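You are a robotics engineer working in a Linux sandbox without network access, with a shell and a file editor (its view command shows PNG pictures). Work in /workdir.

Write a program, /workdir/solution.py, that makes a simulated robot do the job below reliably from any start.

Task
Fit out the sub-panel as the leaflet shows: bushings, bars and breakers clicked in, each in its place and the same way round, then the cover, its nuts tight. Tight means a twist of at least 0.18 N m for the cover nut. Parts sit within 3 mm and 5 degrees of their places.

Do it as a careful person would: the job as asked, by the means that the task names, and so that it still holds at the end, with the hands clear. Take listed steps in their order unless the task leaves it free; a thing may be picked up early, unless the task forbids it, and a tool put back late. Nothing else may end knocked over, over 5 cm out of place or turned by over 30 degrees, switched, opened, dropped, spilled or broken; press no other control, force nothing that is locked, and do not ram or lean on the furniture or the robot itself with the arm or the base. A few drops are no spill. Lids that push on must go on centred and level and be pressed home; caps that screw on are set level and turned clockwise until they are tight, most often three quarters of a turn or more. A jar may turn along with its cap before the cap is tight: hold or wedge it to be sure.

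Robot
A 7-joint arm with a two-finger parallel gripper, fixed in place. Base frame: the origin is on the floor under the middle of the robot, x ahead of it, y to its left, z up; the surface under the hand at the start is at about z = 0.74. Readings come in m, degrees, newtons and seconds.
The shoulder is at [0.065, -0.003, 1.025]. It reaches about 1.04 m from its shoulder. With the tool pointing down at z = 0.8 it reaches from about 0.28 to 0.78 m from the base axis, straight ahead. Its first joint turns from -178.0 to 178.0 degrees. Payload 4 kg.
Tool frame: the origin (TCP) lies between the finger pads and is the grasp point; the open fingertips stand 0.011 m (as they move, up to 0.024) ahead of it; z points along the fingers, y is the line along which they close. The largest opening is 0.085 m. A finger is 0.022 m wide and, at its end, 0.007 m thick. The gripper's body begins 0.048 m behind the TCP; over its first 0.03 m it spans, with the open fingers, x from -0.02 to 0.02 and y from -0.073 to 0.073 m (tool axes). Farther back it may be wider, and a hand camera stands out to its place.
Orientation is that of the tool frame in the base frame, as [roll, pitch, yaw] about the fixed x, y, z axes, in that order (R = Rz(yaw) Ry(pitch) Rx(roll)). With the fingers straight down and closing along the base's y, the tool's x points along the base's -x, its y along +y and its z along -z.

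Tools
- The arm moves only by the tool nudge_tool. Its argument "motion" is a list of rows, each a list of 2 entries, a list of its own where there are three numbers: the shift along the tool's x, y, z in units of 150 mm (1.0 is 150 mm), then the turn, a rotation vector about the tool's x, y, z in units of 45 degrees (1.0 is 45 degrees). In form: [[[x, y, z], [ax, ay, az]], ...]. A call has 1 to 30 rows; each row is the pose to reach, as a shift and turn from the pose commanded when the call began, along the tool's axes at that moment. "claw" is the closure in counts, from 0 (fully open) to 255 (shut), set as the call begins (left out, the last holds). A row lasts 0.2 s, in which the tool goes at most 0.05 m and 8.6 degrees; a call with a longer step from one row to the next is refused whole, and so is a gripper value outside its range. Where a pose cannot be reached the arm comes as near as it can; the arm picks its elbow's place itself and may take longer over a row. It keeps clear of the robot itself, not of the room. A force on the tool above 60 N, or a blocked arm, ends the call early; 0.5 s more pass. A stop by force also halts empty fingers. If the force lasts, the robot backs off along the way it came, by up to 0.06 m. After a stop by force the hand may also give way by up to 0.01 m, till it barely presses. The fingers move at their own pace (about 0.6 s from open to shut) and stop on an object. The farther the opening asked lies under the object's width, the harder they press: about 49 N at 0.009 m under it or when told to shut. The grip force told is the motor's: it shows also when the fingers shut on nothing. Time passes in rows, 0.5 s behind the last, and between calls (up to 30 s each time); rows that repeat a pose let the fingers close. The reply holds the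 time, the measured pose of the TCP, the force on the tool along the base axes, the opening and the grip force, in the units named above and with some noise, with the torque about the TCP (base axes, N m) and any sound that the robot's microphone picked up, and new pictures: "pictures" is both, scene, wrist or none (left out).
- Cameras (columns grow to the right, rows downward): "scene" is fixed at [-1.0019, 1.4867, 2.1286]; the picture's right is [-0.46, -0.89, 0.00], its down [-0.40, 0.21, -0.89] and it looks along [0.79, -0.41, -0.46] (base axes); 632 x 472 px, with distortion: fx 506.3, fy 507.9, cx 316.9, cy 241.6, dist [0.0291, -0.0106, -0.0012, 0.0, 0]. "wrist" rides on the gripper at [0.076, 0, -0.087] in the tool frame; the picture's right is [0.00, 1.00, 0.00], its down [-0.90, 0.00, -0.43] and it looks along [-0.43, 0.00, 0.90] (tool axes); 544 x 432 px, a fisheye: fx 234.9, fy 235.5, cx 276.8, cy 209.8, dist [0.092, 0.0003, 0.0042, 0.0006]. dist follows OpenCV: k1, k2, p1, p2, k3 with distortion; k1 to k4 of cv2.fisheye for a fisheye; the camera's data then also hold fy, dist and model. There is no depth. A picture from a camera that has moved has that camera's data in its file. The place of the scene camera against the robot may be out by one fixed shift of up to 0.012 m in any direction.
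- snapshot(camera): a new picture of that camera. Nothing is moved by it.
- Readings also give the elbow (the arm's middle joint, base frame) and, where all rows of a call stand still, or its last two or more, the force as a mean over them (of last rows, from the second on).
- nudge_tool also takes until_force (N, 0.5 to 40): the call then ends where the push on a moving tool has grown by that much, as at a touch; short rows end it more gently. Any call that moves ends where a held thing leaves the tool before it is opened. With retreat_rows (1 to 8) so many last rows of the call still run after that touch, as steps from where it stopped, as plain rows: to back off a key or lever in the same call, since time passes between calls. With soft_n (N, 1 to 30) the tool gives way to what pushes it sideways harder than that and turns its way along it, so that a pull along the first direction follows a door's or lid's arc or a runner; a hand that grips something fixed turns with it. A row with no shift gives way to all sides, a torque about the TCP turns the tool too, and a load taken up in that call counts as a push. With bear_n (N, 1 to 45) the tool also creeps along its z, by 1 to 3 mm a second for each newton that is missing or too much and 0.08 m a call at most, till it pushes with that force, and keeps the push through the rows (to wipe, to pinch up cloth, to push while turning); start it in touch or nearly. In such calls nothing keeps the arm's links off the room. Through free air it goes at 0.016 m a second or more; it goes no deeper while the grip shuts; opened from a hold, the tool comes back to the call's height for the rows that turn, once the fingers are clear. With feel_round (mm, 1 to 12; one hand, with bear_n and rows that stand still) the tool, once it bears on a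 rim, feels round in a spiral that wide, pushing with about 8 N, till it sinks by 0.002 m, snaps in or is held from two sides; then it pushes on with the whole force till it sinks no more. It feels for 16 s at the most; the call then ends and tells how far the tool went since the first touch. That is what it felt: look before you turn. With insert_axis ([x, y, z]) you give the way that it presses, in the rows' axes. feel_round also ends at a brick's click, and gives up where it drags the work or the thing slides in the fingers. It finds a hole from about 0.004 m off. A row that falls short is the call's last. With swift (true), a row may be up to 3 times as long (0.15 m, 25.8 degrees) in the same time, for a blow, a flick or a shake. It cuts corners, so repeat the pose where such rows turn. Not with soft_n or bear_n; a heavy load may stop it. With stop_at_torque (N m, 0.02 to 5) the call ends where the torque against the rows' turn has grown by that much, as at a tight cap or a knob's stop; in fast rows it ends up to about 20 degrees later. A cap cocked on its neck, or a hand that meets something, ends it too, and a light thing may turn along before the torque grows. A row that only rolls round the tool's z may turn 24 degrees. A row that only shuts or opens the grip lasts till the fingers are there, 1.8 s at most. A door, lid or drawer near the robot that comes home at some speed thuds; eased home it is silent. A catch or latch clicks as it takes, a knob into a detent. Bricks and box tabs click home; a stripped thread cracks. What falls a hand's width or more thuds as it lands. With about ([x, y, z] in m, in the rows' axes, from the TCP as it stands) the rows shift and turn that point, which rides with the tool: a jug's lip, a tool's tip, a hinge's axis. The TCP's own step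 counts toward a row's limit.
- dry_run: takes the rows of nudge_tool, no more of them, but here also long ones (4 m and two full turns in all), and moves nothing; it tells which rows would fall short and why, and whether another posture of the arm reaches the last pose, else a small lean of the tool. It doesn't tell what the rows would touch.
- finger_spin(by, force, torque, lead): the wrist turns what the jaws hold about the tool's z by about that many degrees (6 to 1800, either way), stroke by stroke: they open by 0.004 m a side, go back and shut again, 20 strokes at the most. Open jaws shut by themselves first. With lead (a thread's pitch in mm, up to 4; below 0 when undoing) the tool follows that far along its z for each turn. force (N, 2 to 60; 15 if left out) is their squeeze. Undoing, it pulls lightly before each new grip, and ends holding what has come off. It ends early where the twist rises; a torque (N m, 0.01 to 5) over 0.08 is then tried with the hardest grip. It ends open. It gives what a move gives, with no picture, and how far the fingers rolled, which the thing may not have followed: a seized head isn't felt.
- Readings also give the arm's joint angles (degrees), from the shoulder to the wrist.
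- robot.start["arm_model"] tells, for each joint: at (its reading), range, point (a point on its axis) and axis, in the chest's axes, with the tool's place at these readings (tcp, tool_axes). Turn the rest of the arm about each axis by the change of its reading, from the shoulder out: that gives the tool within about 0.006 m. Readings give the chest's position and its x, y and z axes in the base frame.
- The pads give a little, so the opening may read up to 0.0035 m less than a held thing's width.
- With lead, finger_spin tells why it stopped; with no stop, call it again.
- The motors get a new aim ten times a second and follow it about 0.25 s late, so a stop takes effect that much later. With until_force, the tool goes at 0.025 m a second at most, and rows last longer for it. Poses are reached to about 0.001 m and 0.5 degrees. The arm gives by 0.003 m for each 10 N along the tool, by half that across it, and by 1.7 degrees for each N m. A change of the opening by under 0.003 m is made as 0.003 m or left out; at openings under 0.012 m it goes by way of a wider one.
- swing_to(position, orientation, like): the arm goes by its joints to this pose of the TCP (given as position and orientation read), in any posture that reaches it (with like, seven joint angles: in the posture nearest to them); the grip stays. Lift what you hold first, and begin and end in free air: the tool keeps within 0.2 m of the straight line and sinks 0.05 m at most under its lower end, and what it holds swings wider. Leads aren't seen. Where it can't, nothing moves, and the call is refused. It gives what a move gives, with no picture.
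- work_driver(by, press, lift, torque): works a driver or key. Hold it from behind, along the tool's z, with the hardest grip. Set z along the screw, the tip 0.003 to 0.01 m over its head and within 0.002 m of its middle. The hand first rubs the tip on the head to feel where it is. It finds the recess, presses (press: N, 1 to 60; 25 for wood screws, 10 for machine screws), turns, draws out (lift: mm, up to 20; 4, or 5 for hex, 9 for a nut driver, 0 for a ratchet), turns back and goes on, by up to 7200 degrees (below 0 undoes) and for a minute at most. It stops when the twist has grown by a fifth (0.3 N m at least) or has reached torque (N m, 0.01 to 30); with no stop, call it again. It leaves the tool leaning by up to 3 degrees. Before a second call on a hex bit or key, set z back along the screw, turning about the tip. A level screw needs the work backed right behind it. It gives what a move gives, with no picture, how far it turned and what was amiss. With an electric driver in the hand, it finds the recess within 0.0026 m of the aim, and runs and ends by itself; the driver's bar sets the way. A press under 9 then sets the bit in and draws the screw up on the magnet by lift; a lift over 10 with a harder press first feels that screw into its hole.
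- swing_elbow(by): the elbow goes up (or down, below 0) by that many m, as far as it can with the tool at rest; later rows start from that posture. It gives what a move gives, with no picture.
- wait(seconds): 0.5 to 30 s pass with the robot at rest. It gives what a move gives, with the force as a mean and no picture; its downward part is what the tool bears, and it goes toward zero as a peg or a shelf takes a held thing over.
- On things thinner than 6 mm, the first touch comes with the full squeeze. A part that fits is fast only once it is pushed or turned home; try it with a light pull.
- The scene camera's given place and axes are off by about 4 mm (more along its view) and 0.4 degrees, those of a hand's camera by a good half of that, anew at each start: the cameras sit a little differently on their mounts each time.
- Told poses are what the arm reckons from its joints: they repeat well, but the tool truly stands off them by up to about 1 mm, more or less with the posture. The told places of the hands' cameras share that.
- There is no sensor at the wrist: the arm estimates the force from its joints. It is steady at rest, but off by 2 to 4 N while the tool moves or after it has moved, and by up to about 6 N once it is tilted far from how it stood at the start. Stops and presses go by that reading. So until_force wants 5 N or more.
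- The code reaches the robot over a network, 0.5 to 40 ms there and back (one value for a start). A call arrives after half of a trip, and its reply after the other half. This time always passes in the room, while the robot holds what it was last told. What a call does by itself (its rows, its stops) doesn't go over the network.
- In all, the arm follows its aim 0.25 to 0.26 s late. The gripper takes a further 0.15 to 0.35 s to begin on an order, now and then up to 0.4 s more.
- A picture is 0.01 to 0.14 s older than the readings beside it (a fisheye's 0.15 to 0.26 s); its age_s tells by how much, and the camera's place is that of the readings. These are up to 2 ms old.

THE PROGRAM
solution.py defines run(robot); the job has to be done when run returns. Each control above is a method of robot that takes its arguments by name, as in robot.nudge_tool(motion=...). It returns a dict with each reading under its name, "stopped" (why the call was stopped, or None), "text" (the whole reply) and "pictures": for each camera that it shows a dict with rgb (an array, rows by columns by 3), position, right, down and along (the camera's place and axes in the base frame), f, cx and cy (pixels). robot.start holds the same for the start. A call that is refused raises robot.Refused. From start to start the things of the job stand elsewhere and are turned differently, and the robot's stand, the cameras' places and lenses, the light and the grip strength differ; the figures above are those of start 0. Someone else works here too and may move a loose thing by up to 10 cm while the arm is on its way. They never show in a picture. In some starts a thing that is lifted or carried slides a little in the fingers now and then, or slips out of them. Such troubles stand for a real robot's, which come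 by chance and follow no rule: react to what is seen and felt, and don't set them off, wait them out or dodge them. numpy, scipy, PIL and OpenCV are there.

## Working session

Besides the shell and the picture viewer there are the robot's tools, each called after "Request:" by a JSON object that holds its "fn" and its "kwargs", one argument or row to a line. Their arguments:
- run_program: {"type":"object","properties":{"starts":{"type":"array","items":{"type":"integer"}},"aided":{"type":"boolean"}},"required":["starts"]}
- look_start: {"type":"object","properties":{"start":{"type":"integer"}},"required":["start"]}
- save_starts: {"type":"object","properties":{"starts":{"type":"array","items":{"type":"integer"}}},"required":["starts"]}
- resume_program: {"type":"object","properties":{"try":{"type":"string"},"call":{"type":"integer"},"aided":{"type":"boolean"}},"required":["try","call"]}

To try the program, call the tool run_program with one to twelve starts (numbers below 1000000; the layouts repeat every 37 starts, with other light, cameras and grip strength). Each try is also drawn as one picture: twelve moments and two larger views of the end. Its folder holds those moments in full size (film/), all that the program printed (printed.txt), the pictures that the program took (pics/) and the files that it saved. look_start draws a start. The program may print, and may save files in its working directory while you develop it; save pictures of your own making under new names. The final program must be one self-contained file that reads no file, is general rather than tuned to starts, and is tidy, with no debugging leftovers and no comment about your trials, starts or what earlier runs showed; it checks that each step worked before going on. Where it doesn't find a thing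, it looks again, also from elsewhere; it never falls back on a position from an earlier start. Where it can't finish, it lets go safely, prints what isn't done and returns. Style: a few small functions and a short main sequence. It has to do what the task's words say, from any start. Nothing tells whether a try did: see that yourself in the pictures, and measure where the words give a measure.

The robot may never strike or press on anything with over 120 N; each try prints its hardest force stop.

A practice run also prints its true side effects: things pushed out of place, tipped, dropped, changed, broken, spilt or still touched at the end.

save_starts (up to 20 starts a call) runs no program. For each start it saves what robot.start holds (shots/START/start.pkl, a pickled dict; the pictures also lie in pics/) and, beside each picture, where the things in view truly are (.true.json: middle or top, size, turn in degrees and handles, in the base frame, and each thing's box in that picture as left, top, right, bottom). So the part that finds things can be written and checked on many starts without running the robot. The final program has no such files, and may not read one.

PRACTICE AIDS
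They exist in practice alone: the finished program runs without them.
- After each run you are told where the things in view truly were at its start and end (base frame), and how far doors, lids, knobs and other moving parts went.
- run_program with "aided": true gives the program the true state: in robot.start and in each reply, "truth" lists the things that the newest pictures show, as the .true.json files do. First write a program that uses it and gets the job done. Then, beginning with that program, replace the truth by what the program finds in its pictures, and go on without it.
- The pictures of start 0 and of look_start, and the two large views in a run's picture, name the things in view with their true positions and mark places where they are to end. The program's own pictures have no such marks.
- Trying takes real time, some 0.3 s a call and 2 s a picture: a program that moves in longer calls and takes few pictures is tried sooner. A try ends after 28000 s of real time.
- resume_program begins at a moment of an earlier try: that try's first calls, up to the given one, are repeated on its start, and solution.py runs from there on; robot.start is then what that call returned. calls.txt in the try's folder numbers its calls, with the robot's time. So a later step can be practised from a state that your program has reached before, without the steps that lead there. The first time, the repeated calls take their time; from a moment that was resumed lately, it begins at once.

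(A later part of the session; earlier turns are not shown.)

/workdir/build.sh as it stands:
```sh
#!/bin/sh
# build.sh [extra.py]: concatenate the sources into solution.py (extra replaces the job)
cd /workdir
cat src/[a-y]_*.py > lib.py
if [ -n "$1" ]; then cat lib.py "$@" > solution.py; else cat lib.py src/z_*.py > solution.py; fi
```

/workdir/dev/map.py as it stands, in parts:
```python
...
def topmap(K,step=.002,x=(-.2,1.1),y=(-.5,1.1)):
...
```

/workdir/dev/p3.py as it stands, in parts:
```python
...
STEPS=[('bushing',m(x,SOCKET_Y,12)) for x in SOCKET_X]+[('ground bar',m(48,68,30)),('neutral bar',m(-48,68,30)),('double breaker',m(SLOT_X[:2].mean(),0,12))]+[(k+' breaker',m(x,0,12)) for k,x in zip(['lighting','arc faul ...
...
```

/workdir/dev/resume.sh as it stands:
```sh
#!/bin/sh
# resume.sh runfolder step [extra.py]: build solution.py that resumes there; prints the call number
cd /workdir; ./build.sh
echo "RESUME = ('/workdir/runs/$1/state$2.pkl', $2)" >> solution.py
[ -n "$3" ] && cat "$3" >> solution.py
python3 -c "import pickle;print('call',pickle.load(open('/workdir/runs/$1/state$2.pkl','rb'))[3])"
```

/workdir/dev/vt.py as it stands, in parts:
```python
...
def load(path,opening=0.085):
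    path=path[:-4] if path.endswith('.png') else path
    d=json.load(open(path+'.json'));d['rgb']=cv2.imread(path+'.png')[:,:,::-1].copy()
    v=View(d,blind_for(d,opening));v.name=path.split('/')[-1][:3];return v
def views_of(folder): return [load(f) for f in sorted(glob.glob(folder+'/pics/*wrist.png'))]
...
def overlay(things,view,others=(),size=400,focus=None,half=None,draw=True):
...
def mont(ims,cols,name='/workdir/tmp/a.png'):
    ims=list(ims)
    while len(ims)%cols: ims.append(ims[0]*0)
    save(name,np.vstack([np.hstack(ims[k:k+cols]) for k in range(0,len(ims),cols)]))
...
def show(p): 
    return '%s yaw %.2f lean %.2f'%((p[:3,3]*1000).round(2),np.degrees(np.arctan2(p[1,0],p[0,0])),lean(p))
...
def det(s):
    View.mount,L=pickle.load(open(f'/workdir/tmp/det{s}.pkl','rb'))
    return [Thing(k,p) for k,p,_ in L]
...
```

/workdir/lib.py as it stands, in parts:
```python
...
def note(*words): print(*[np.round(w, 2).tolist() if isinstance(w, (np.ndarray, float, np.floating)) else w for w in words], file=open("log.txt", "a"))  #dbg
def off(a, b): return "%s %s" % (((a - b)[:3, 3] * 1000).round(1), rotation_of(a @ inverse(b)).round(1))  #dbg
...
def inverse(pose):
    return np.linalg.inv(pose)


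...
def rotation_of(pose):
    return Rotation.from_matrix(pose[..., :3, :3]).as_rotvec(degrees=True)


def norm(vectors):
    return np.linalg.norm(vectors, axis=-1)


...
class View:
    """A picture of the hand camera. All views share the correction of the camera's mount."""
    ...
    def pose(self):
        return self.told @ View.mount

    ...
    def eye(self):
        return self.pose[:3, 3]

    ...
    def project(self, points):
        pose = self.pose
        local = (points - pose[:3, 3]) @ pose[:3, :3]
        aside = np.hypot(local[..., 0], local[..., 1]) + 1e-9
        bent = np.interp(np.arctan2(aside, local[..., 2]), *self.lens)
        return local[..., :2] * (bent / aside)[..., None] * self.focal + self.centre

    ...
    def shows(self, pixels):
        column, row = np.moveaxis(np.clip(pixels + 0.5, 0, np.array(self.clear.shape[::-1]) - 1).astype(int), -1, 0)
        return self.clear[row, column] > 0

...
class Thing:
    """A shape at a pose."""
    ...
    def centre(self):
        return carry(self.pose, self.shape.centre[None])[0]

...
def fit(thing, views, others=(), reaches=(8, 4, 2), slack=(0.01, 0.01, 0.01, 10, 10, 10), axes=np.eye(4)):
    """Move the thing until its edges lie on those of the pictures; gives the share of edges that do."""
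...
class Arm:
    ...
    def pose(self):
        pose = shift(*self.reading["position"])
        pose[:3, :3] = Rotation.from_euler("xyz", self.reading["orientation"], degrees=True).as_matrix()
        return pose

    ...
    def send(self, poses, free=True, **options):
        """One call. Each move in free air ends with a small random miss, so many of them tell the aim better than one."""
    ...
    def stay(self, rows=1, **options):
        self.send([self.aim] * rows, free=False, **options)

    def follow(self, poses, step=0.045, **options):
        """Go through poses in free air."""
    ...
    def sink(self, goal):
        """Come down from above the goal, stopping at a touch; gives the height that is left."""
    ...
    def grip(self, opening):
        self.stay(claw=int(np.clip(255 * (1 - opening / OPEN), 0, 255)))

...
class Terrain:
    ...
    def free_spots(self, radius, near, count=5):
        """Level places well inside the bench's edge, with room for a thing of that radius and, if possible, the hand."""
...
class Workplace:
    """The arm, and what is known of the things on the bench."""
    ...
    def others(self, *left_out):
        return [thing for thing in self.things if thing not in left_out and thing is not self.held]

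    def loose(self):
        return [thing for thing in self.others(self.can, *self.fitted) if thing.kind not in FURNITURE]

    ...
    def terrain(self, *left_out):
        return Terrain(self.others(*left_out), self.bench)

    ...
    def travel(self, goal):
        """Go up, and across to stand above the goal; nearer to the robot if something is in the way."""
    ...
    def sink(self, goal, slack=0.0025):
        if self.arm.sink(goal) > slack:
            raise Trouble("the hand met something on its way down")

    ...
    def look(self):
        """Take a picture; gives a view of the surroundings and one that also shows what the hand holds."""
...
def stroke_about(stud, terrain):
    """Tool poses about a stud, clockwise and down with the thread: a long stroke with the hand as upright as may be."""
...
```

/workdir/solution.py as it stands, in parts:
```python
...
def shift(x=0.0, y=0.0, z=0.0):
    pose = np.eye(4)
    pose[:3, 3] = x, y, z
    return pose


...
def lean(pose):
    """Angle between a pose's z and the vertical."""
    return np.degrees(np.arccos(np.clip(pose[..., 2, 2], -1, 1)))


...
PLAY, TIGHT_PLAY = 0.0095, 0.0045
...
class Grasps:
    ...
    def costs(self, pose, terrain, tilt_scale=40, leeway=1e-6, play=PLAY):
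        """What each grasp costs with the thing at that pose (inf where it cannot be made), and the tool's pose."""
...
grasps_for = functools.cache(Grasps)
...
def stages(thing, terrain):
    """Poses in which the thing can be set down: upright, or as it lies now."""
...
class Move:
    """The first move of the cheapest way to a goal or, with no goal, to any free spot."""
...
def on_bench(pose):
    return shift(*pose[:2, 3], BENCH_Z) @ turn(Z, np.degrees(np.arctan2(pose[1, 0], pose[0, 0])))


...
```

Request:
{"fn": "resume_program", "kwargs": {
  "try": "017_start1",
  "call": 988,
  "aided": true
}}

```text
start 1: the program ran to its end; ended at 2402 s after 151 calls; force stops 0; side effects: none; picture: runs/018_start1/film.png
truly, at the start (base frame, m): sub-panel can middle [0.608, 0.07, 0.781], turned -80.0 degrees; panel cover middle [0.557, 0.466, 0.769], turned 32.0 degrees; double breaker middle [0.508, -0.203, 0.787], turned -90.0 degrees; lighting breaker middle [0.617, -0.299, 0.787], turned -137.0 degrees; cover nut middle [0.395, 0.458, 0.753], turned -80.0 degrees; arc fault breaker middle [0.615, -0.121, 0.787], turned -90.0 degrees; outlet breaker middle [0.634, -0.395, 0.756], turned -90.0 degrees; lighting breaker middle [0.508, -0.127, 0.787], turned -90.0 degrees; cable bushing middle [0.412, -0.305, 0.764], turned -90.0 degrees; outlet breaker middle [0.615, -0.173, 0.787], turned -90.0 degrees; arc fault breaker middle [0.71, -0.232, 0.756], turned 0.0 degrees; ground bar middle [0.48, -0.303, 0.756], turned -90.0 degrees; neutral bar middle [0.436, -0.238, 0.752], turned 67.0 degrees; cable bushing middle [0.529, -0.394, 0.753], turned 129.0 degrees; cable bushing middle [0.388, -0.251, 0.759], turned -8.0 degrees; cover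 nut middle [0.413, 0.352, 0.753], turned -135.0 degrees
truly, at the end (base frame, m): sub-panel can middle [0.608, 0.07, 0.781], turned -80.0 degrees; panel cover middle [0.608, 0.07, 0.821], turned -80.0 degrees; double breaker middle [0.595, 0.145, 0.793], turned -80.0 degrees; lighting breaker middle [0.614, 0.033, 0.793], turned -80.0 degrees; cover nut middle [0.535, -0.052, 0.819], turned 0.0 degrees; arc fault breaker middle [0.606, 0.083, 0.793], turned -80.0 degrees; outlet breaker middle [0.619, 0.007, 0.793], turned -80.0 degrees; lighting breaker middle [0.601, 0.108, 0.793], turned -81.0 degrees; outlet breaker middle [0.61, 0.058, 0.793], turned -80.0 degrees; arc fault breaker middle [0.623, -0.018, 0.793], turned -80.0 degrees; cover nut middle [0.681, 0.192, 0.819], turned -45.0 degrees; cover nut middle [0.718, -0.02, 0.819], turned 107.0 degrees; cover nut middle [0.498, 0.161, 0.819], turned -8.0 degrees; sub-panel leaflet middle [0.884, 0.126, 0.873], turned -98.0 degrees; breaker board middle [0.52, -0.225, 0.748], turned -90.0 degrees
```

```bash
cd /workdir; ls runs | tail -3; grep -v elbow runs/$(ls runs | tail -1)/log.txt | cut -c1-220 | tail -75
```

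```text
017_start5
017_start8
018_start1
      truth []
      truth []
  nut 0.37 [0.2 0.2 4.3] [-0.1 -0.1 -0.1]
  turn 232 [0.7, -1.1, 0.9] -0.09 26.1 [-0.2  0.5 -0.1] [0.1 0.  0.1]
  turn 232 [1.0, -3.2, 3.0] -0.09 25.7 [-0.4  0.3  0.6] [-0.  -0.  -0.2]
  turn 232 [0.0, -2.9, 1.4] -0.01 25.4 [0.  0.1 0.2] [ 0.   0.1 -0.1]
      truth []
      truth []
  nut 0.39 [0.1 0.1 2. ] [-0.1 -0.1 -0.1]
  turn 232 [-0.4, -0.9, 1.0] -0.07 26.1 [-0.4 -0.3  0.1] [-0.  -0.   0.1]
  turn 232 [-0.6, -1.7, 3.5] 0.03 26.1 [-0.2 -0.2  0.6] [0.  0.1 0.1]
  turn 232 [-1.6, -1.0, 3.7] -0.07 25.4 [-0.   0.1  0.8] [0.3 0.1 0.2]
      truth []
      truth []
  nut 0.42 [-0.2 -0.2  0.8] [-0.1 -0.1 -0.1]
    ! 1074  stopped in row 4: the torque grew by the amount asked; the commanded p [0.3, -1.4, 0.9]
  turn 8 [0.3, -1.4, 0.9] -0.22 25.4 [-0.2  0.7  0.5] [ 0.1  0.2 -2. ]
      truth []
      truth []
  nut 0.46 [-0.1 -0.2 -0. ] [-0.1 -0.1 -0.1]
    ! 1080  stopped in row 5: the torque grew by the amount asked; the commanded p [-0.5, -1.0, -0.3]
  turn 24 [-0.5, -1.0, -0.3] -0.25 25.4 [-0.4  0.2 -0.1] [ 0.   0.1 -3.1]
      truth []
      truth []
  nut 0.42 [-0.1 -0.   0. ] [-0.1 -0.1 -0.1]
    ! 1086  stopped in row 3: the torque grew by the amount asked; the commanded p [0.5, -2.3, 1.5]
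  turn 0 [0.5, -2.3, 1.5] -0.08 25.7 [-0.  -0.5 -0.3] [-0.1 -0.  -0.2]
      truth []
      truth []
  nut 0.4 [0.1 0.1 0. ] [-0.1 -0.1 -0.1]
    ! 1093  stopped in row 7: the torque grew by the amount asked; the commanded p [0.2, -1.7, 1.6]
extra 0.3 -0.03 -0.29 -31.44 stopped in row 7: the torque grew by the amount asked; the commanded pose is now the measured one 40.9 
      truth []
    ! 1099  stopped in row 3: the torque grew by the amount asked; the commanded p [0.6, -2.1, -0.2]
extra 0.3 -0.01 -0.19 0.36 stopped in row 3: the torque grew by the amount asked; the commanded pose is now the measured one 39.9 
      truth []
    ! 1105  stopped in row 6: the torque grew by the amount asked; the commanded p [0.1, -1.4, 1.2]
extra 0.4 -0.12 -0.1 -28.24 stopped in row 6: the torque grew by the amount asked; the commanded pose is now the measured one 41.1 
      truth []
extra 0.5 0.02 0.25 -55.54 None 41.0 
      truth []
extra 0.7 -0.06 0.19 -55.24 None 40.9 
      truth []
extra 1 -0.07 0.12 -55.54 None 40.9 
      truth []
extra 1.5 -0.08 -0.05 -55.54 None 40.1 
      truth []
extra 2.5 -0.1 -0.09 -55.74 None 41.2 
      truth []
t: 2390.8
position: [0.718, -0.0202, 0.8387]
orientation: [179.9, 0.0, 91.4]
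force: [0.4, -1.8, 0.6]
mean force: [0.38, -1.84, 0.63]
torque: [0.19, 0.01, -0.13]
width: 0.0351
grasp_force: 0.0
joint angles: [-0.7, 58.5, 3.3, 49.4, -3.0, 72.1, 94.7]
joints allow a turn about the tool's z of: [290.0, -90.0]
chest position: [0.0, 0.0, 1.0245]
chest axes: [[1.0, 0.0, 0.0], [0.0, 1.0, 0.0], [0.0, 0.0, 1.0]]
t: 2402.5
position: [0.7179, -0.021, 0.8388]
orientation: [180.0, 0.0, 91.1]
force: [1.0, -0.9, 2.0]
mean force: [0.96, -0.94, 1.93]
torque: [0.14, 0.18, -0.21]
width: 0.0382
grasp_force: 0.0
joint angles: [-0.9, 58.4, 2.9, 49.4, -2.6, 72.1, 94.3]
chest position: [0.0, 0.0, 1.0245]
chest axes: [[1.0, 0.0, 0.0], [0.0, 1.0, 0.0], [0.0, 0.0, 1.0]]
fingers rolled: 0.0
strokes: 2
stopped: the twist at the wrist rose to the torque asked for
```

```bash
cd /workdir; ls -l --time-style=full-iso runs/017_start{1,3,5,8}/{solution.py,state0.pkl,printed.txt} runs/017_start1/state{5,12,13,14,15,16}.pkl runs/018_start1/{solution.py,state16.pkl,printed.txt} | awk '{print $7, $9}' | cut -c1-8,19-; head -3 runs/018_start1/calls.txt; tail -3 runs/018_start1/calls.txt; grep -c "turn 232" runs/018_start1/log.txt; grep -n "stroke\|entered" runs/018_start1/log.txt | head -3
```

```text
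03:46:29 runs/017_start1/printed.txt
02:49:12 runs/017_start1/solution.py
02:54:34 runs/017_start1/state0.pkl
03:17:59 runs/017_start1/state12.pkl
03:19:12 runs/017_start1/state13.pkl
03:25:22 runs/017_start1/state14.pkl
03:32:29 runs/017_start1/state15.pkl
03:39:14 runs/017_start1/state16.pkl
03:06:53 runs/017_start1/state5.pkl
03:46:50 runs/017_start3/printed.txt
02:49:11 runs/017_start3/solution.py
02:54:32 runs/017_start3/state0.pkl
03:08:23 runs/017_start5/printed.txt
02:49:12 runs/017_start5/solution.py
02:54:25 runs/017_start5/state0.pkl
03:06:11 runs/017_start8/printed.txt
02:49:12 runs/017_start8/solution.py
02:54:27 runs/017_start8/state0.pkl
03:50:49 runs/018_start1/printed.txt
03:50:48 runs/018_start1/solution.py
04:32:59 runs/018_start1/state16.pkl
1 0.9 s nudge_tool
2 9.0 s swing_to
3 9.8 s nudge_tool
1137 2390.0 s nudge_tool
1138 2390.8 s nudge_tool
1139 2402.5 s finger_spin
9
14:  entered [0.8 0.  3.5] [-0.2 -0.3 -0.1] [0.62, -2.62, 4.59]
15:  stroke 232 tilt 0.0 r 0.66 call 1012
99:strokes: 2
```

```bash
cd /workdir && cat > tmp/x1.py <<'EOF'
def tighten(work, nut, seat):
    arm, stud = work.arm, work.can.pose @ seat
    stroke = stroke_about(stud, work.terrain(nut))
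    work.travel(stud @ stroke[0]); work.sink(stud @ stroke[0])
    def truth(first=False):
        r = arm.robot.snapshot(camera="scene")
        T = r.get("truth", [])
        if first: note([t["name"] for t in T], list(r))
        L = [t for t in T if "nut" in t["name"] and norm(np.array(t["centre"][:2]) - stud[:2, 3]) < .02]
        return [{k: v for k, v in t.items() if k not in ("box", "size", "name", "foot_top_z")} for t in L]
    note(truth(True))
    for k in range(12):
        arm.grip(0)
        arm.send(stud @ stroke, free=False, stop_at_torque=.3)
        arm.grip(.0355); views = work.look()[:1]
        arm.follow(list(stud @ stroke[::-1])); views += work.look()[:1]
        fit(nut, views, work.others(nut), (6, 3, 2), (0.001, 0.001, 0.002, 1e-3, 1e-3, 1e-3)); stud[:2, 3] = nut.pose[:2, 3]
        note(k, (nut.pose - stud)[2, 3] * 1000, truth())
        if (nut.pose - stud)[2, 3] < .0009: break
    done = 0
    for k in range(26):
        arm.grip(0); arm.stay(2); t0 = arm.reading["torque"][2]
        arm.send(stud @ stroke[:4], free=False, stop_at_torque=.3); st = bool(arm.reading["stopped"]); a = rotation_of(arm.pose @ inverse(stud @ stroke[0]))[2]
        if st: arm.follow([stud @ stroke[3]], free=False)
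        t1 = arm.reading["torque"][2]; arm.stay(3); t2 = arm.reading["torque"][2]
        arm.grip(.0355); t3 = arm.reading["torque"][2]; arm.follow([stud @ stroke[0]])
        note("step", k, "stop", st, a, "torque", t0, t1, t2, t3, truth(), arm.sounds[-20:])
        done += st
        if done > 7: break
    raise SystemExit
EOF
dev/resume.sh 017_start1 16 tmp/x1.py
```

```text
call 988
```

Request:
{"fn": "resume_program", "kwargs": {
  "try": "017_start1",
  "call": 988,
  "aided": true
}}

```text
start 1: the program ran to its end; ended at 2460 s after 255 calls; force stops 0; side effects: none; picture: runs/019_start1/film.png
truly, at the start (base frame, m): sub-panel can middle [0.608, 0.07, 0.781], turned -80.0 degrees; panel cover middle [0.557, 0.466, 0.769], turned 32.0 degrees; double breaker middle [0.508, -0.203, 0.787], turned -90.0 degrees; lighting breaker middle [0.617, -0.299, 0.787], turned -137.0 degrees; cover nut middle [0.395, 0.458, 0.753], turned -80.0 degrees; arc fault breaker middle [0.615, -0.121, 0.787], turned -90.0 degrees; outlet breaker middle [0.634, -0.395, 0.756], turned -90.0 degrees; lighting breaker middle [0.508, -0.127, 0.787], turned -90.0 degrees; cable bushing middle [0.412, -0.305, 0.764], turned -90.0 degrees; outlet breaker middle [0.615, -0.173, 0.787], turned -90.0 degrees; arc fault breaker middle [0.71, -0.232, 0.756], turned 0.0 degrees; ground bar middle [0.48, -0.303, 0.756], turned -90.0 degrees; neutral bar middle [0.436, -0.238, 0.752], turned 67.0 degrees; cable bushing middle [0.529, -0.394, 0.753], turned 129.0 degrees; cable bushing middle [0.388, -0.251, 0.759], turned -8.0 degrees; cover nut middle [0.413, 0.352, 0.753], turned -135.0 degrees
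truly, at the end (base frame, m): sub-panel can middle [0.608, 0.07, 0.781], turned -80.0 degrees; panel cover middle [0.607, 0.07, 0.821], turned -80.0 degrees; double breaker middle [0.595, 0.145, 0.793], turned -80.0 degrees; lighting breaker middle [0.614, 0.032, 0.793], turned -80.0 degrees; cover nut middle [0.534, -0.052, 0.819], turned 0.0 degrees; arc fault breaker middle [0.606, 0.082, 0.793], turned -80.0 degrees; outlet breaker middle [0.618, 0.007, 0.793], turned -80.0 degrees; lighting breaker middle [0.601, 0.107, 0.793], turned -81.0 degrees; outlet breaker middle [0.61, 0.057, 0.793], turned -81.0 degrees; arc fault breaker middle [0.623, -0.018, 0.793], turned -80.0 degrees; cover nut middle [0.681, 0.192, 0.819], turned -45.0 degrees; cover nut middle [0.718, -0.021, 0.819], turned 105.0 degrees; cover nut middle [0.498, 0.161, 0.819], turned -8.0 degrees; sub-panel leaflet middle [0.884, 0.126, 0.873], turned -98.0 degrees; breaker board middle [0.52, -0.225, 0.748], turned -90.0 degrees
```

```bash
cd /workdir; grep -v "elbow\|  ! " runs/$(ls runs | tail -1)/log.txt | cut -c1-420 | tail -45
```

```text
STEP 16 call 988 t 2101.1
  found nut [396.91, 143.73, 747.28] lean 0.0 True share 0.79 gain 0.51
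  inspected [ 0.5  1.9 -1.7] [0.  0.1 0. ]
 move nut call 994 t 2112.4 cost 0.0 True w 26.0 tilt 0.0 0.0 9.5 [718.56, -21.16, 840.84]
  hover 0.56 [-0.2 -0.4 -0. ] [ 0.  0. -0.]
  grip 25.7 26.0 [ 0.  -0.3 -0.3] [-0.1  0.2 -0.2]
  hold 0.49 0.54 [-0.5  0.1  1.4] [ 0.   0.7 -0. ]
  can 0.54 [-0.6 -0.9 -1.3] [-0.   0.  -0.1]
  hold 0.34 0.39 [0.9 0.1 0.4] [-0.  6.  0.]
  can 0.49 [0.1 0.1 0.1] [ 0. -0.  0.]
  aligned [-0.1 -0.3 14.2] [0.  0.1 0.1]
  entered [-0.3  1.1  6.3] [-0.1  0.1  0.1] [-0.49, -0.57, 5.59]
['sub-panel can', 'panel cover', 'double breaker', 'lighting breaker', 'cover nut', 'arc fault breaker', 'outlet breaker', 'lighting breaker', 'outlet breaker', 'arc fault breaker', 'cover nut', 'cover nut', 'cover nut', 'sub-panel leaflet', 'breaker board'] ['stopped', 'text', 'taken', 'truth', 'pictures']
[{'centre': [0.718, -0.021, 0.825], 'yaw': 138.0, 'tilt': 0}]
0 5.39 [{'centre': [0.718, -0.021, 0.825], 'yaw': -95.0, 'tilt': 0}]
1 4.81 [{'centre': [0.718, -0.021, 0.824], 'yaw': 33.0, 'tilt': 0}]
2 4.15 [{'centre': [0.718, -0.021, 0.824], 'yaw': 161.0, 'tilt': 0}]
3 3.33 [{'centre': [0.718, -0.021, 0.823], 'yaw': -70.0, 'tilt': 0}]
4 2.64 [{'centre': [0.718, -0.021, 0.822], 'yaw': 57.0, 'tilt': 0}]
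5 2.18 [{'centre': [0.718, -0.021, 0.822], 'yaw': -174.0, 'tilt': 0}]
6 1.77 [{'centre': [0.718, -0.021, 0.821], 'yaw': -46.0, 'tilt': 0}]
7 0.7 [{'centre': [0.718, -0.021, 0.82], 'yaw': 83.0, 'tilt': 0}]
step 0 stop False -23.69 torque -0.13 0.0 0.03 -0.03 [{'centre': [0.718, -0.021, 0.82], 'yaw': 59.0, 'tilt': 0}] 
step 1 stop False -24.09 torque -0.14 -0.12 -0.11 -0.07 [{'centre': [0.718, -0.021, 0.82], 'yaw': 34.0, 'tilt': 0}] 
step 2 stop False -24.09 torque -0.16 -0.13 -0.18 -0.15 [{'centre': [0.718, -0.021, 0.82], 'yaw': 10.0, 'tilt': 0}] 
step 3 stop False -24.19 torque -0.01 -0.08 -0.11 -0.11 [{'centre': [0.718, -0.021, 0.82], 'yaw': -14.0, 'tilt': 0}] 
step 4 stop False -24.39 torque -0.16 -0.09 -0.12 -0.11 [{'centre': [0.718, -0.021, 0.82], 'yaw': -38.0, 'tilt': 0}] 
step 5 stop False -23.99 torque -0.14 -0.11 -0.14 -0.1 [{'centre': [0.718, -0.021, 0.82], 'yaw': -62.0, 'tilt': 0}] 
step 6 stop False -23.89 torque -0.07 -0.17 -0.17 -0.15 [{'centre': [0.718, -0.021, 0.82], 'yaw': -86.0, 'tilt': 0}] 
step 7 stop False -23.79 torque -0.06 -0.03 -0.03 -0.04 [{'centre': [0.718, -0.021, 0.82], 'yaw': -110.0, 'tilt': 0}] 
step 8 stop False -24.09 torque -0.08 -0.05 -0.07 -0.02 [{'centre': [0.718, -0.021, 0.82], 'yaw': -135.0, 'tilt': 0}] 
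step 9 stop False -23.99 torque -0.05 -0.31 -0.32 -0.29 [{'centre': [0.718, -0.021, 0.82], 'yaw': -158.0, 'tilt': 0}] 
step 10 stop False -23.89 torque -0.14 -0.01 -0.06 0.0 [{'centre': [0.718, -0.021, 0.82], 'yaw': 178.0, 'tilt': 0}] 
step 11 stop False -24.49 torque -0.19 -0.02 -0.04 -0.04 [{'centre': [0.718, -0.021, 0.82], 'yaw': 153.0, 'tilt': 0}] 
step 12 stop False -23.59 torque -0.13 -0.06 -0.18 -0.24 [{'centre': [0.718, -0.021, 0.819], 'yaw': 129.0, 'tilt': 0}] 
step 13 stop True -10.39 torque -0.26 0.28 -0.04 -0.13 [{'centre': [0.718, -0.021, 0.819], 'yaw': 115.0, 'tilt': 0}] 
step 14 stop True 0.31 torque -0.12 0.28 0.1 -0.09 [{'centre': [0.718, -0.021, 0.819], 'yaw': 114.0, 'tilt': 0}] 
step 15 stop False -23.29 torque -0.06 0.17 -0.16 -0.18 [{'centre': [0.718, -0.021, 0.819], 'yaw': 113.0, 'tilt': 0}] 
step 16 stop True -0.19 torque -0.07 0.1 -0.16 -0.23 [{'centre': [0.718, -0.021, 0.819], 'yaw': 112.0, 'tilt': 0}] 
step 17 stop True 0.31 torque 0.01 0.12 -0.15 -0.18 [{'centre': [0.718, -0.021, 0.819], 'yaw': 107.0, 'tilt': 0}] 
step 18 stop True -1.49 torque -0.03 0.16 -0.1 -0.1 [{'centre': [0.718, -0.021, 0.819], 'yaw': 106.0, 'tilt': 0}] 
step 19 stop True -1.39 torque -0.11 -0.02 -0.14 -0.19 [{'centre': [0.718, -0.021, 0.819], 'yaw': 106.0, 'tilt': 0}] 
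step 20 stop True -2.69 torque -0.33 0.08 -0.16 -0.17 [{'centre': [0.718, -0.021, 0.819], 'yaw': 105.0, 'tilt': 0}] 
step 21 stop True -5.39 torque -0.22 0.11 -0.12 -0.15 [{'centre': [0.718, -0.021, 0.819], 'yaw': 105.0, 'tilt': 0}] 
```

```bash
cd /workdir && cat dev/map.py; ls runs/017_start5/*.pkl runs/017_start8/*.pkl | grep state; cat >> dev/vt.py <<'EOF'
def state(run,step):
    w=Workplace.__new__(Workplace);w.held=None
    View.mount,things,w.bench,_=pickle.load(open(f'/workdir/runs/{run}/state{step}.pkl','rb'))
    w.things=[Thing(k,p) for k,p,_ in things];w.can=w.things[0]
    for t in w.things: t.flat=True
    w.fitted={t:s for t,(_,_,s) in zip(w.things,things) if s is not None}
    return w
EOF
python3 - <<'EOF'
import sys;sys.path.insert(0,'dev')
from vt import *
for run,step,s in(('017_start5',3,5),('017_start8',2,8)):
    w=state(run,step)
    for t in w.things: print(t.kind,show(t.pose),(t.centre*1000).round(1))
    print()
EOF
grep -v "elbow\|hold\|  can\|hover\|grip\|press\|aligned\|entered\| ! " runs/017_start5/printed.txt | awk '/^STEP 3/,0' | head -30 | cut -c1-140
```

```text
from vt import *
COL={'bench':(150,120,80),'wood':(200,170,120),'rim':(170,140,90),'black':(20,20,20),'grey':(150,150,150),'shaded':(110,110,110),'white':(250,250,250),'pale':(215,215,215),'brass':(200,170,50),'copper':(190,100,60),'yellow':(250,220,0),'dark':(40,40,40),'blue':(30,70,220),'green':(20,160,60),'red':(220,30,30)}
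C=np.array([COL[k] for k in PAINTS],np.uint8)
def topmap(K,step=.002,x=(-.2,1.1),y=(-.5,1.1)):
    h=np.full((int((x[1]-x[0])/step),int((y[1]-y[0])/step)),0.);im=np.zeros((*h.shape,3),np.uint8)+C[0]
    for t in K:
        p,pa=from_above(t,step/1.5);i=((x[1]-p[:,0])/step).astype(int);j=((y[1]-p[:,1])/step).astype(int)
        ok=(i>=0)&(j>=0)&(i<h.shape[0])&(j<h.shape[1]);i,j,p,pa=i[ok],j[ok],p[ok],pa[ok]
        ok=p[:,2]>h[i,j];h[i[ok],j[ok]]=p[ok,2];im[i[ok],j[ok]]=C[pa[ok]]
    px=lambda p:(int((y[1]-p[1])/step),int((x[1]-p[0])/step))
    for r in (.3,.45,.6,.78,.9): cv2.circle(im,px((.06,0)),int(r/step),(0,255,255),1)
    return im,px
if __name__=='__main__':
    ims=[]
    for s in map(int,sys.argv[1:]):
        im,_=topmap(det(s),.003);cv2.putText(im,str(s),(5,20),0,.7,(255,255,255),2);ims.append(im)
    mont(ims,3)
runs/017_start5/state0.pkl
runs/017_start5/state1.pkl
runs/017_start5/state2.pkl
runs/017_start5/state3.pkl
runs/017_start8/state0.pkl
runs/017_start8/state1.pkl
runs/017_start8/state2.pkl
can [450.53 461.83 740.29] yaw -41.90 lean 0.21 [450.4 461.9 781.5]
leaflet [558.95 636.54 740.79] yaw -42.82 lean 61.15 [646.2 729.9 840. ]
cover [200.86 690.63 757.48] yaw 156.50 lean 0.00 [200.9 690.6 768.5]
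arc fault breaker [808.11 351.82 751.26] yaw 100.92 lean 90.00 [776.9 327.6 751.3]
arc fault breaker [590.85 349.   745.31] yaw -44.55 lean 0.00 [590.9 349.  784.8]
outlet breaker [795.57 175.08 739.57] yaw 129.93 lean 0.00 [795.5 175.  779.1]
double breaker [574.68 214.11 745.78] yaw -44.67 lean 0.00 [574.7 214.1 785.3]
outlet breaker [628.21 312.44 745.53] yaw -43.93 lean 0.00 [628.2 312.5 785. ]
lighting breaker [665.28 276.06 745.46] yaw -44.12 lean 0.00 [665.3 276.1 785. ]
lighting breaker [520.36 267.06 745.64] yaw -44.35 lean 0.00 [520.4 267.1 785.1]
ground bar [628.31 116.   752.12] yaw -53.24 lean 90.00 [619.8 109.7 752.1]
neutral bar [660.54 158.97 749.28] yaw 136.32 lean 23.80 [663.4 162.2 759. ]
parts board [599.64 207.71 740.  ] yaw -44.13 lean 0.00 [599.6 207.7 747.8]
cover board [174.   641.09 740.  ] yaw -37.81 lean 0.00 [174.  641.1 749. ]
nut [ 77.86 566.59 742.96] yaw -0.08 lean 4.24 [ 78.4 566.7 750.4]
nut [125.82 530.01 745.61] yaw -0.04 lean 0.00 [125.8 530.  753.1]
nut [163.55 489.   745.66] yaw -0.01 lean 0.00 [163.5 489.  753.2]
nut [ 31.97 603.58 742.65] yaw -0.02 lean 7.16 [ 31.  603.6 750.1]
bushing [354.42 444.61 752.06] yaw 18.10 lean 0.21 [354.4 444.7 769.8]
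bushing [399.08 404.54 752.28] yaw -141.90 lean 0.21 [399.  404.6 770. ]
bushing [443.73 364.47 752.49] yaw -101.90 lean 0.21 [443.7 364.5 770.2]

can [572.82 118.56 740.17] yaw -98.97 lean 0.09 [572.8 118.6 781.4]
leaflet [788.25 163.83 748.62] yaw -86.57 lean 59.81 [918.  171.9 844.8]
cover [559.41 519.1  755.71] yaw -152.95 lean 5.64 [559.4 520.2 766.7]
outlet breaker [ 555.23 -323.96  750.54] yaw 146.62 lean 90.00 [ 574.  -358.7  750.5]
lighting breaker [ 686.71 -195.34  750.76] yaw 32.43 lean 90.00 [ 725.9 -200.1  750.8]
arc fault breaker [ 613.94 -227.7   745.31] yaw -90.00 lean 0.00 [ 614.  -227.7  784.8]
arc fault breaker [614.3  -71.41 745.52] yaw -89.94 lean 0.00 [614.3 -71.4 785. ]
double breaker [ 506.66 -153.15  745.66] yaw -90.10 lean 0.00 [ 506.7 -153.2  785.2]
lighting breaker [ 396.51 -314.63  751.25] yaw 24.51 lean 90.00 [ 403.5 -353.5  751.2]
outlet breaker [ 614.11 -123.54  745.6 ] yaw -89.83 lean 0.00 [ 614.2 -123.5  785.1]
bushing [ 424.68 -142.96  760.97] yaw -112.78 lean 97.00 [ 432.6 -127.3  758.8]
ground bar [ 477.69 -221.69  751.76] yaw -56.91 lean 90.00 [ 468.8 -227.5  751.8]
neutral bar [ 533.65 -253.46  745.96] yaw 89.80 lean 0.00 [ 533.6 -253.5  756.6]
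parts board [ 519.24 -175.14  740.  ] yaw -90.26 lean 0.00 [ 519.2 -175.1  747.7]
cover board [519.12 414.44 740.  ] yaw -90.17 lean 0.00 [519.1 414.4 749. ]
nut [402.31 504.69 745.79] yaw -0.01 lean 0.00 [402.3 504.7 753.3]
nut [388.17 425.85 745.7 ] yaw -0.01 lean 0.00 [388.2 425.9 753.2]
nut [401.88 384.87 745.69] yaw -0.04 lean 0.00 [401.9 384.9 753.2]
nut [369.72 577.83 739.82] yaw -0.00 lean 0.00 [369.7 577.8 747.3]
bushing [506.12 189.85 752.08] yaw -38.97 lean 0.09 [506.1 189.9 769.8]
bushing [496.77 130.58 752.18] yaw 1.03 lean 0.09 [496.8 130.6 769.9]

STEP 3 call 245 t 586.4
  found ground bar [616.39, 109.33, 752.1] lean 90.0 True share 0.48 gain 0.55
  inspected [-3.4 -0.3 -0. ] [ 0. -0.  0.]
 move ground bar call 249 t 594.5 cost inf True w 12.0 tilt 90.0 90.0 4.5 [0.0, 0.0, 0.0]
  found neutral bar [662.82, 163.93, 756.72] lean 0.0 True share 0.48 gain 0.48
  inspected [ 2.3  5.  -3.2] [ 24.6  27.8 176. ]
 park neutral bar 0.0
  put [0.6 1.  0.9] [ 0.1  0.  -0.2] [-1.8, -1.4, 3.0]
  found ground bar [616.49, 109.19, 751.76] lean 90.0 True share 0.42 gain 0.31
  inspected [ 0.1 -0.1 -0.3] [-0.   0.   0.2]
 move ground bar call 275 t 653.5 cost inf True w 12.0 tilt 90.0 90.0 4.5 [0.0, 0.0, 0.0]
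  found double breaker [573.4, 214.11, 785.57] lean 0.0 True share 0.35 gain 0.43
  inspected [-1.3 -0.   0.3] [0.  0.  0.6]
 park double breaker 0.37
  put [-0.6 -0.8 -0.8] [-0.2  0.2  0.4] [-0.7, 0.6, -2.4]
  found ground bar [616.55, 109.0, 752.12] lean 90.0 True share 0.48 gain 0.56
  inspected [ 0.1 -0.2  0.4] [ 0.  -0.  -0.2]
 move ground bar call 303 t 708.4 cost inf True w 12.0 tilt 90.0 90.0 4.5 [0.0, 0.0, 0.0]
ground bar: the ground bar cannot be taken
  found ground bar [616.65, 109.2, 752.02] lean 90.0 True share 0.42 gain 0.48
  inspected [ 0.1  0.2 -0.1] [ 0.  0. -0.]
 move ground bar call 309 t 719.2 cost inf True w 12.0 tilt 90.0 90.0 4.5 [0.0, 0.0, 0.0]
ground bar: the ground bar cannot be taken
  found ground bar [616.64, 108.5, 752.4] lean 90.0 True share 0.48 gain 0.55
  inspected [-0.  -0.7  0.4] [-0. -0. -0.]
 move ground bar call 315 t 731.3 cost inf True w 12.0 tilt 90.0 90.0 4.5 [0.0, 0.0, 0.0]
ground bar: the ground bar cannot be taken
  found ground bar [616.65, 109.11, 751.99] lean 90.0 True share 0.45 gain 0.49
  inspected [ 0.   0.6 -0.4] [ 0. -0.  0.]
 move ground bar call 321 t 742.3 cost inf True w 12.0 tilt 90.0 90.0 4.5 [0.0, 0.0, 0.0]
```

```bash
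cd /workdir && grep -h "^mount" runs/017_start*/printed.txt runs/016*/printed.txt; for s in 1 3 5 8; do python3 -c "
import sys;sys.path.insert(0,'dev')
from vt import *
det($s);print($s,off(View.mount,np.eye(4)))"; done; grep "  can\|inspected" runs/017_start5/printed.txt | head -14; ls runs/017_start5/pics | grep wrist.png | tail -3;  python3 - <<'EOF'
import sys;sys.path.insert(0,'dev')
from vt import *
ims=[]
for run,step,k in(('017_start5',3,'ground bar'),('017_start8',2,'bushing')):
    w=state(run,step)
    t=[t for t in w.loose() if t.kind==k][0]
    V=views_of('runs/'+run)
    V=sorted([v for v in V if v.shows(v.project(t.centre[None]))[0]],key=lambda v:norm(v.eye-t.centre))
    b=[x for x in w.things if x.kind=='parts board']
    for v in (V[0],V[8]): ims.append(overlay([t]+b,v,w.others(t,*b),450,half=90))
mont(ims,2)
EOF
```

```text
mount [ 2.5 -0.1 -0.2] [-0.1 -0.   0.2] 0.52 [607.57, 69.53, 740.0]
mount [ 2.   0.2 -0.1] [0.1 0.1 0.2] 0.56 [520.17, 470.67, 740.0]
mount [-0.8  3.  -2.5] [-0.1  0.7 -0.8] 0.47 [451.97, 461.85, 740.0]
mount [-1.5 -0.9  1.8] [-0.1 -0.1  0.2] 0.57 [573.11, 118.89, 740.0]
mount [ 2.4  0.2 -0. ] [ 0.1 -0.1  0.4] 0.56 [520.03, 470.68, 740.0]
1 [ 2.4 -0.9 -0.7] [-0.3  0.1 -0.1]
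3 [ 2.   0.  -0.1] [0.1 0.1 0.1]
5 [ 0.3  1.4 -2.9] [-0.4  0.2  0.2]
8 [-1.9 -1.   1.4] [-0.1  0.   0.1]
  inspected [-3.7  0.5 -0. ] [0.2 0.1 0.5]
  inspected [-1.5  3.3  0.1] [-0.2  0.2  1.9]
  inspected [ 0.2 -0.3 -0.3] [0.1 0.  0.1]
  can 0.48 [ 0.2  2.5 -0.5] [0.1 0.1 0. ]
  can 0.45 [ 0.  -0.1  0.4] [0. 0. 0.]
  inspected [ 1.8  0.5 -0.1] [-18.6  10.7  -3.6]
  inspected [-1.4 -0.1 -1.5] [ 0.3 -0.   0. ]
  can 0.53 [-0.7 -1.8 -0.1] [-0.3 -0.4  0. ]
  can 0.44 [-0.2 -0.1  0.2] [-0.  -0.  -0.1]
  inspected [-2.6  1.1  0.2] [-0.1  0.  -0.6]
  inspected [ 2.4  1.9 -1.9] [ 50.5 -28.8   7.9]
  inspected [ 1.4 -0.9 -3.2] [ 0.2 -0.  -0.1]
  can 0.49 [-0.9 -0.3 -0.1] [0.3 0.2 0.1]
  can 0.42 [ 0.  -0.2  0.4] [-0.2 -0.   0.1]
405_wrist.png
409_wrist.png
411_wrist.png
```

View /workdir/tmp/a.png

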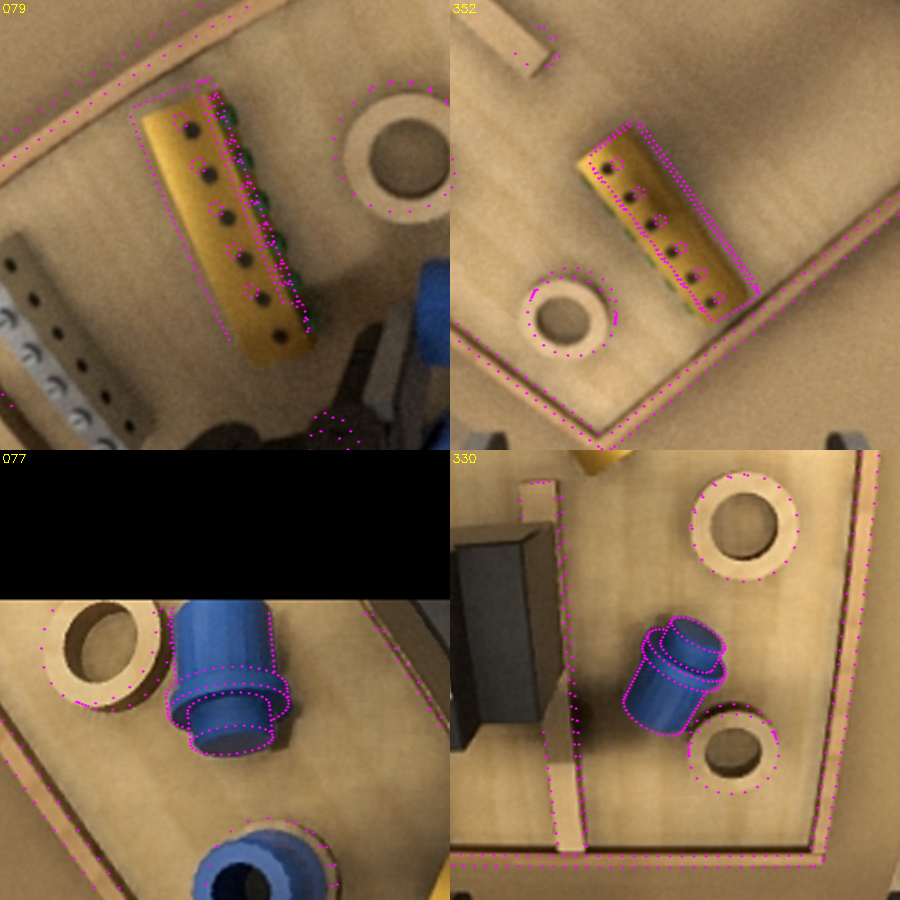

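```bash
cd /workdir && cat > dev/q1.py <<'EOF'
from vt import *
from p3 import STEPS as _S
import solution
def why(w,t,place):
    T=w.terrain(t);g=grasps_for(t.kind);goal=on_bench(w.can.pose)@shift(*np.divide(place,1000))
    wide,tight=(g.costs(t.pose,T,leeway=14,play=p)[0] for p in (PLAY,TIGHT_PLAY))
    direct=np.where(g.central,g.costs(goal,T,tilt_scale=14)[0],np.inf)
    st=stages(t,T)
    print(t.kind,'wide',np.isfinite(wide).sum(),'tight',np.isfinite(tight).sum(),'direct',np.isfinite(direct).sum(),'stages',len(st))
    if st:
        there=np.array([g.costs(p,T)[0] for p in st]);up=np.array([lean(p)<45 for p in st])
        print('  up',np.isfinite(there[up]).any(0).sum(),'lying',np.isfinite(there[~up]).any(0).sum(),'both',(np.isfinite(there[up]).any(0)&np.isfinite(there[~up]).any(0)).sum(),'up&direct',(np.isfinite(there[up]).any(0)&np.isfinite(direct)).sum(), 'here&any',(np.isfinite(tight)&np.isfinite(there).any(0)).sum())
    print('  ',Move(t,goal,T).cost)
if __name__=='__main__':
  for run,step,k in(('017_start5',3,'ground bar'),('017_start8',2,'bushing')):
    w=state(run,step)
    t=[t for t in w.loose() if t.kind==k][0]
    why(w,t,solution.STEPS[step][1])
    t.pose=shift(z=.0005)@t.pose;why(w,t,solution.STEPS[step][1])
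EOF
./build.sh; sed -i '/from p3 import/d' dev/q1.py; python3 dev/q1.py
```

```text
ground bar wide 402 tight 408 direct 64 stages 48
  up 630 lying 896 both 0 up&direct 64 here&any 396
   inf
ground bar wide 452 tight 460 direct 64 stages 48
  up 630 lying 896 both 0 up&direct 64 here&any 420
   inf
bushing wide 1366 tight 1362 direct 312 stages 0
   inf
bushing wide 1396 tight 1400 direct 312 stages 0
   inf
```

```bash
cd /workdir && cat > dev/q2.py <<'EOF'
from map import *
ims=[]
for a in sys.argv[1:]:
    run,step=a.split(':');w=state(run,int(step))
    im,px=topmap(w.things,.003)
    for p in w.bench: cv2.circle(im,px(p),0,(0,255,0),-1)
    for s in w.terrain().free_spots(.04,w.can.centre): cv2.circle(im,px(s[:3,3]),5,(255,0,0),-1)
    ims.append(im)
mont(ims,2)
EOF
python3 dev/q2.py 017_start5:3 017_start8:2 017_start1:2 017_start3:2
```

```text
(no output)
```

View /workdir/tmp/a.png

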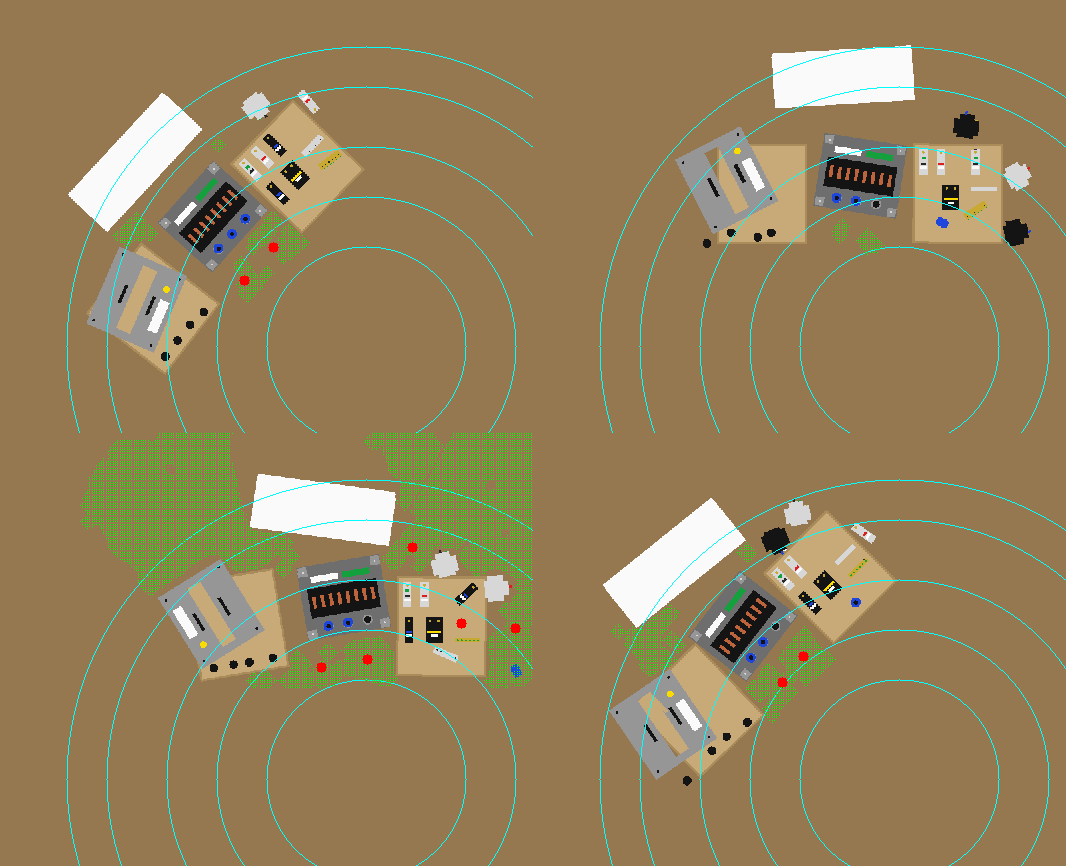

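```bash
cd /workdir && cat dev/p3.py dev/par.sh
```

```text
from vt import *
def flat(s):
    View.mount,L=pickle.load(open(f'/workdir/tmp/flat{s}.pkl','rb'));return [Thing(k,p) for k,p,_ in L]
m=lambda x,y,z:shift(x/1000,y/1000,z/1000)
STEPS=[('bushing',m(x,SOCKET_Y,12)) for x in SOCKET_X]+[('ground bar',m(48,68,30)),('neutral bar',m(-48,68,30)),('double breaker',m(SLOT_X[:2].mean(),0,12))]+[(k+' breaker',m(x,0,12)) for k,x in zip(['lighting','arc fault','outlet','lighting','outlet','arc fault'],SLOT_X[2:])]+[('cover',m(0,0,70))]+[('nut',m(x,y,72)) for x,y in STUDS]
def bench_of(s,K):
    V,_=ref(s);B=Survey(V[1:11],K,np.array([.4,.25]),.75,.007).bench(K[0].centre)
    return np.vstack([B]+[carry(t.pose,t.shape.corners) for t in K if 'board' in t.kind])
if __name__=='__main__':
  for s in map(int,sys.argv[1:]):
    K=flat(s);can=K[0];done=[];out=[];t0=time.time();B=bench_of(s,K)
    for kind,seat in STEPS:
        goal=can.pose@seat;C=[t for t in K if t.kind==kind and t not in done]
        if not C: out.append('NO '+kind);continue
        t=min(C,key=lambda t:(lean(t.pose)>45,norm(t.centre-SHOULDER)));g=grasps_for(kind);o=''
        for k in range(6):
            T=Terrain([x for x in K if x is not t],B);M=Move(t,goal,T);c=M.cost
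            if k==0: o+='%s:%.0f'%(kind[:3],c)
            if not np.isfinite(c):
                o=o.upper()+'(r%.2f here%d goal%d)'%(np.hypot(*(t.centre-SHOULDER)[:2]),np.isfinite(g.costs(t.pose,T,leeway=14)[0]).sum(),np.isfinite(g.costs(goal,T)[0][g.central]).sum())
                for n in sorted([x for x in K if x is not t and x not in done and x.kind.split()[-1] in HOLDS and norm(x.centre-t.centre)<.12],key=lambda x:norm(x.centre-t.centre)):
                    M=Move(n,None,Terrain([x for x in K if x is not n],B))
                    if np.isfinite(M.cost): n.pose=M.put@inverse(M.grasp);o+='PARK '+n.kind[:3];break
                else: break
                continue
            t.pose=M.put@inverse(M.grasp)
            if c>4: o+='[w%.0f %.0f>%.0f%s]'%(M.width*1000,180-lean(M.take),180-lean(M.put),' TIGHT'*(M.play<.005))
            if M.last: break
        t.pose=goal;done.append(t)
        if c>8 or '(' in o or 'TIGHT' in o or k>1 or 'cov' in o: out.append(o)
    print(s,'%.0fs'%(time.time()-t0),' '.join(out),flush=True)
#!/bin/sh
# par.sh script starts...: run on two cores
export OMP_NUM_THREADS=1 OPENBLAS_NUM_THREADS=1
s=$1; shift; A=""; B=""; k=0
for x in "$@"; do if [ $((k%2)) = 0 ]; then A="$A $x"; else B="$B $x"; fi; k=$((k+1)); done
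python3 $s $A > tmp/o1 2>&1 & python3 $s $B > tmp/o2 2>&1; wait; sort -n -s tmp/o1 tmp/o2
```

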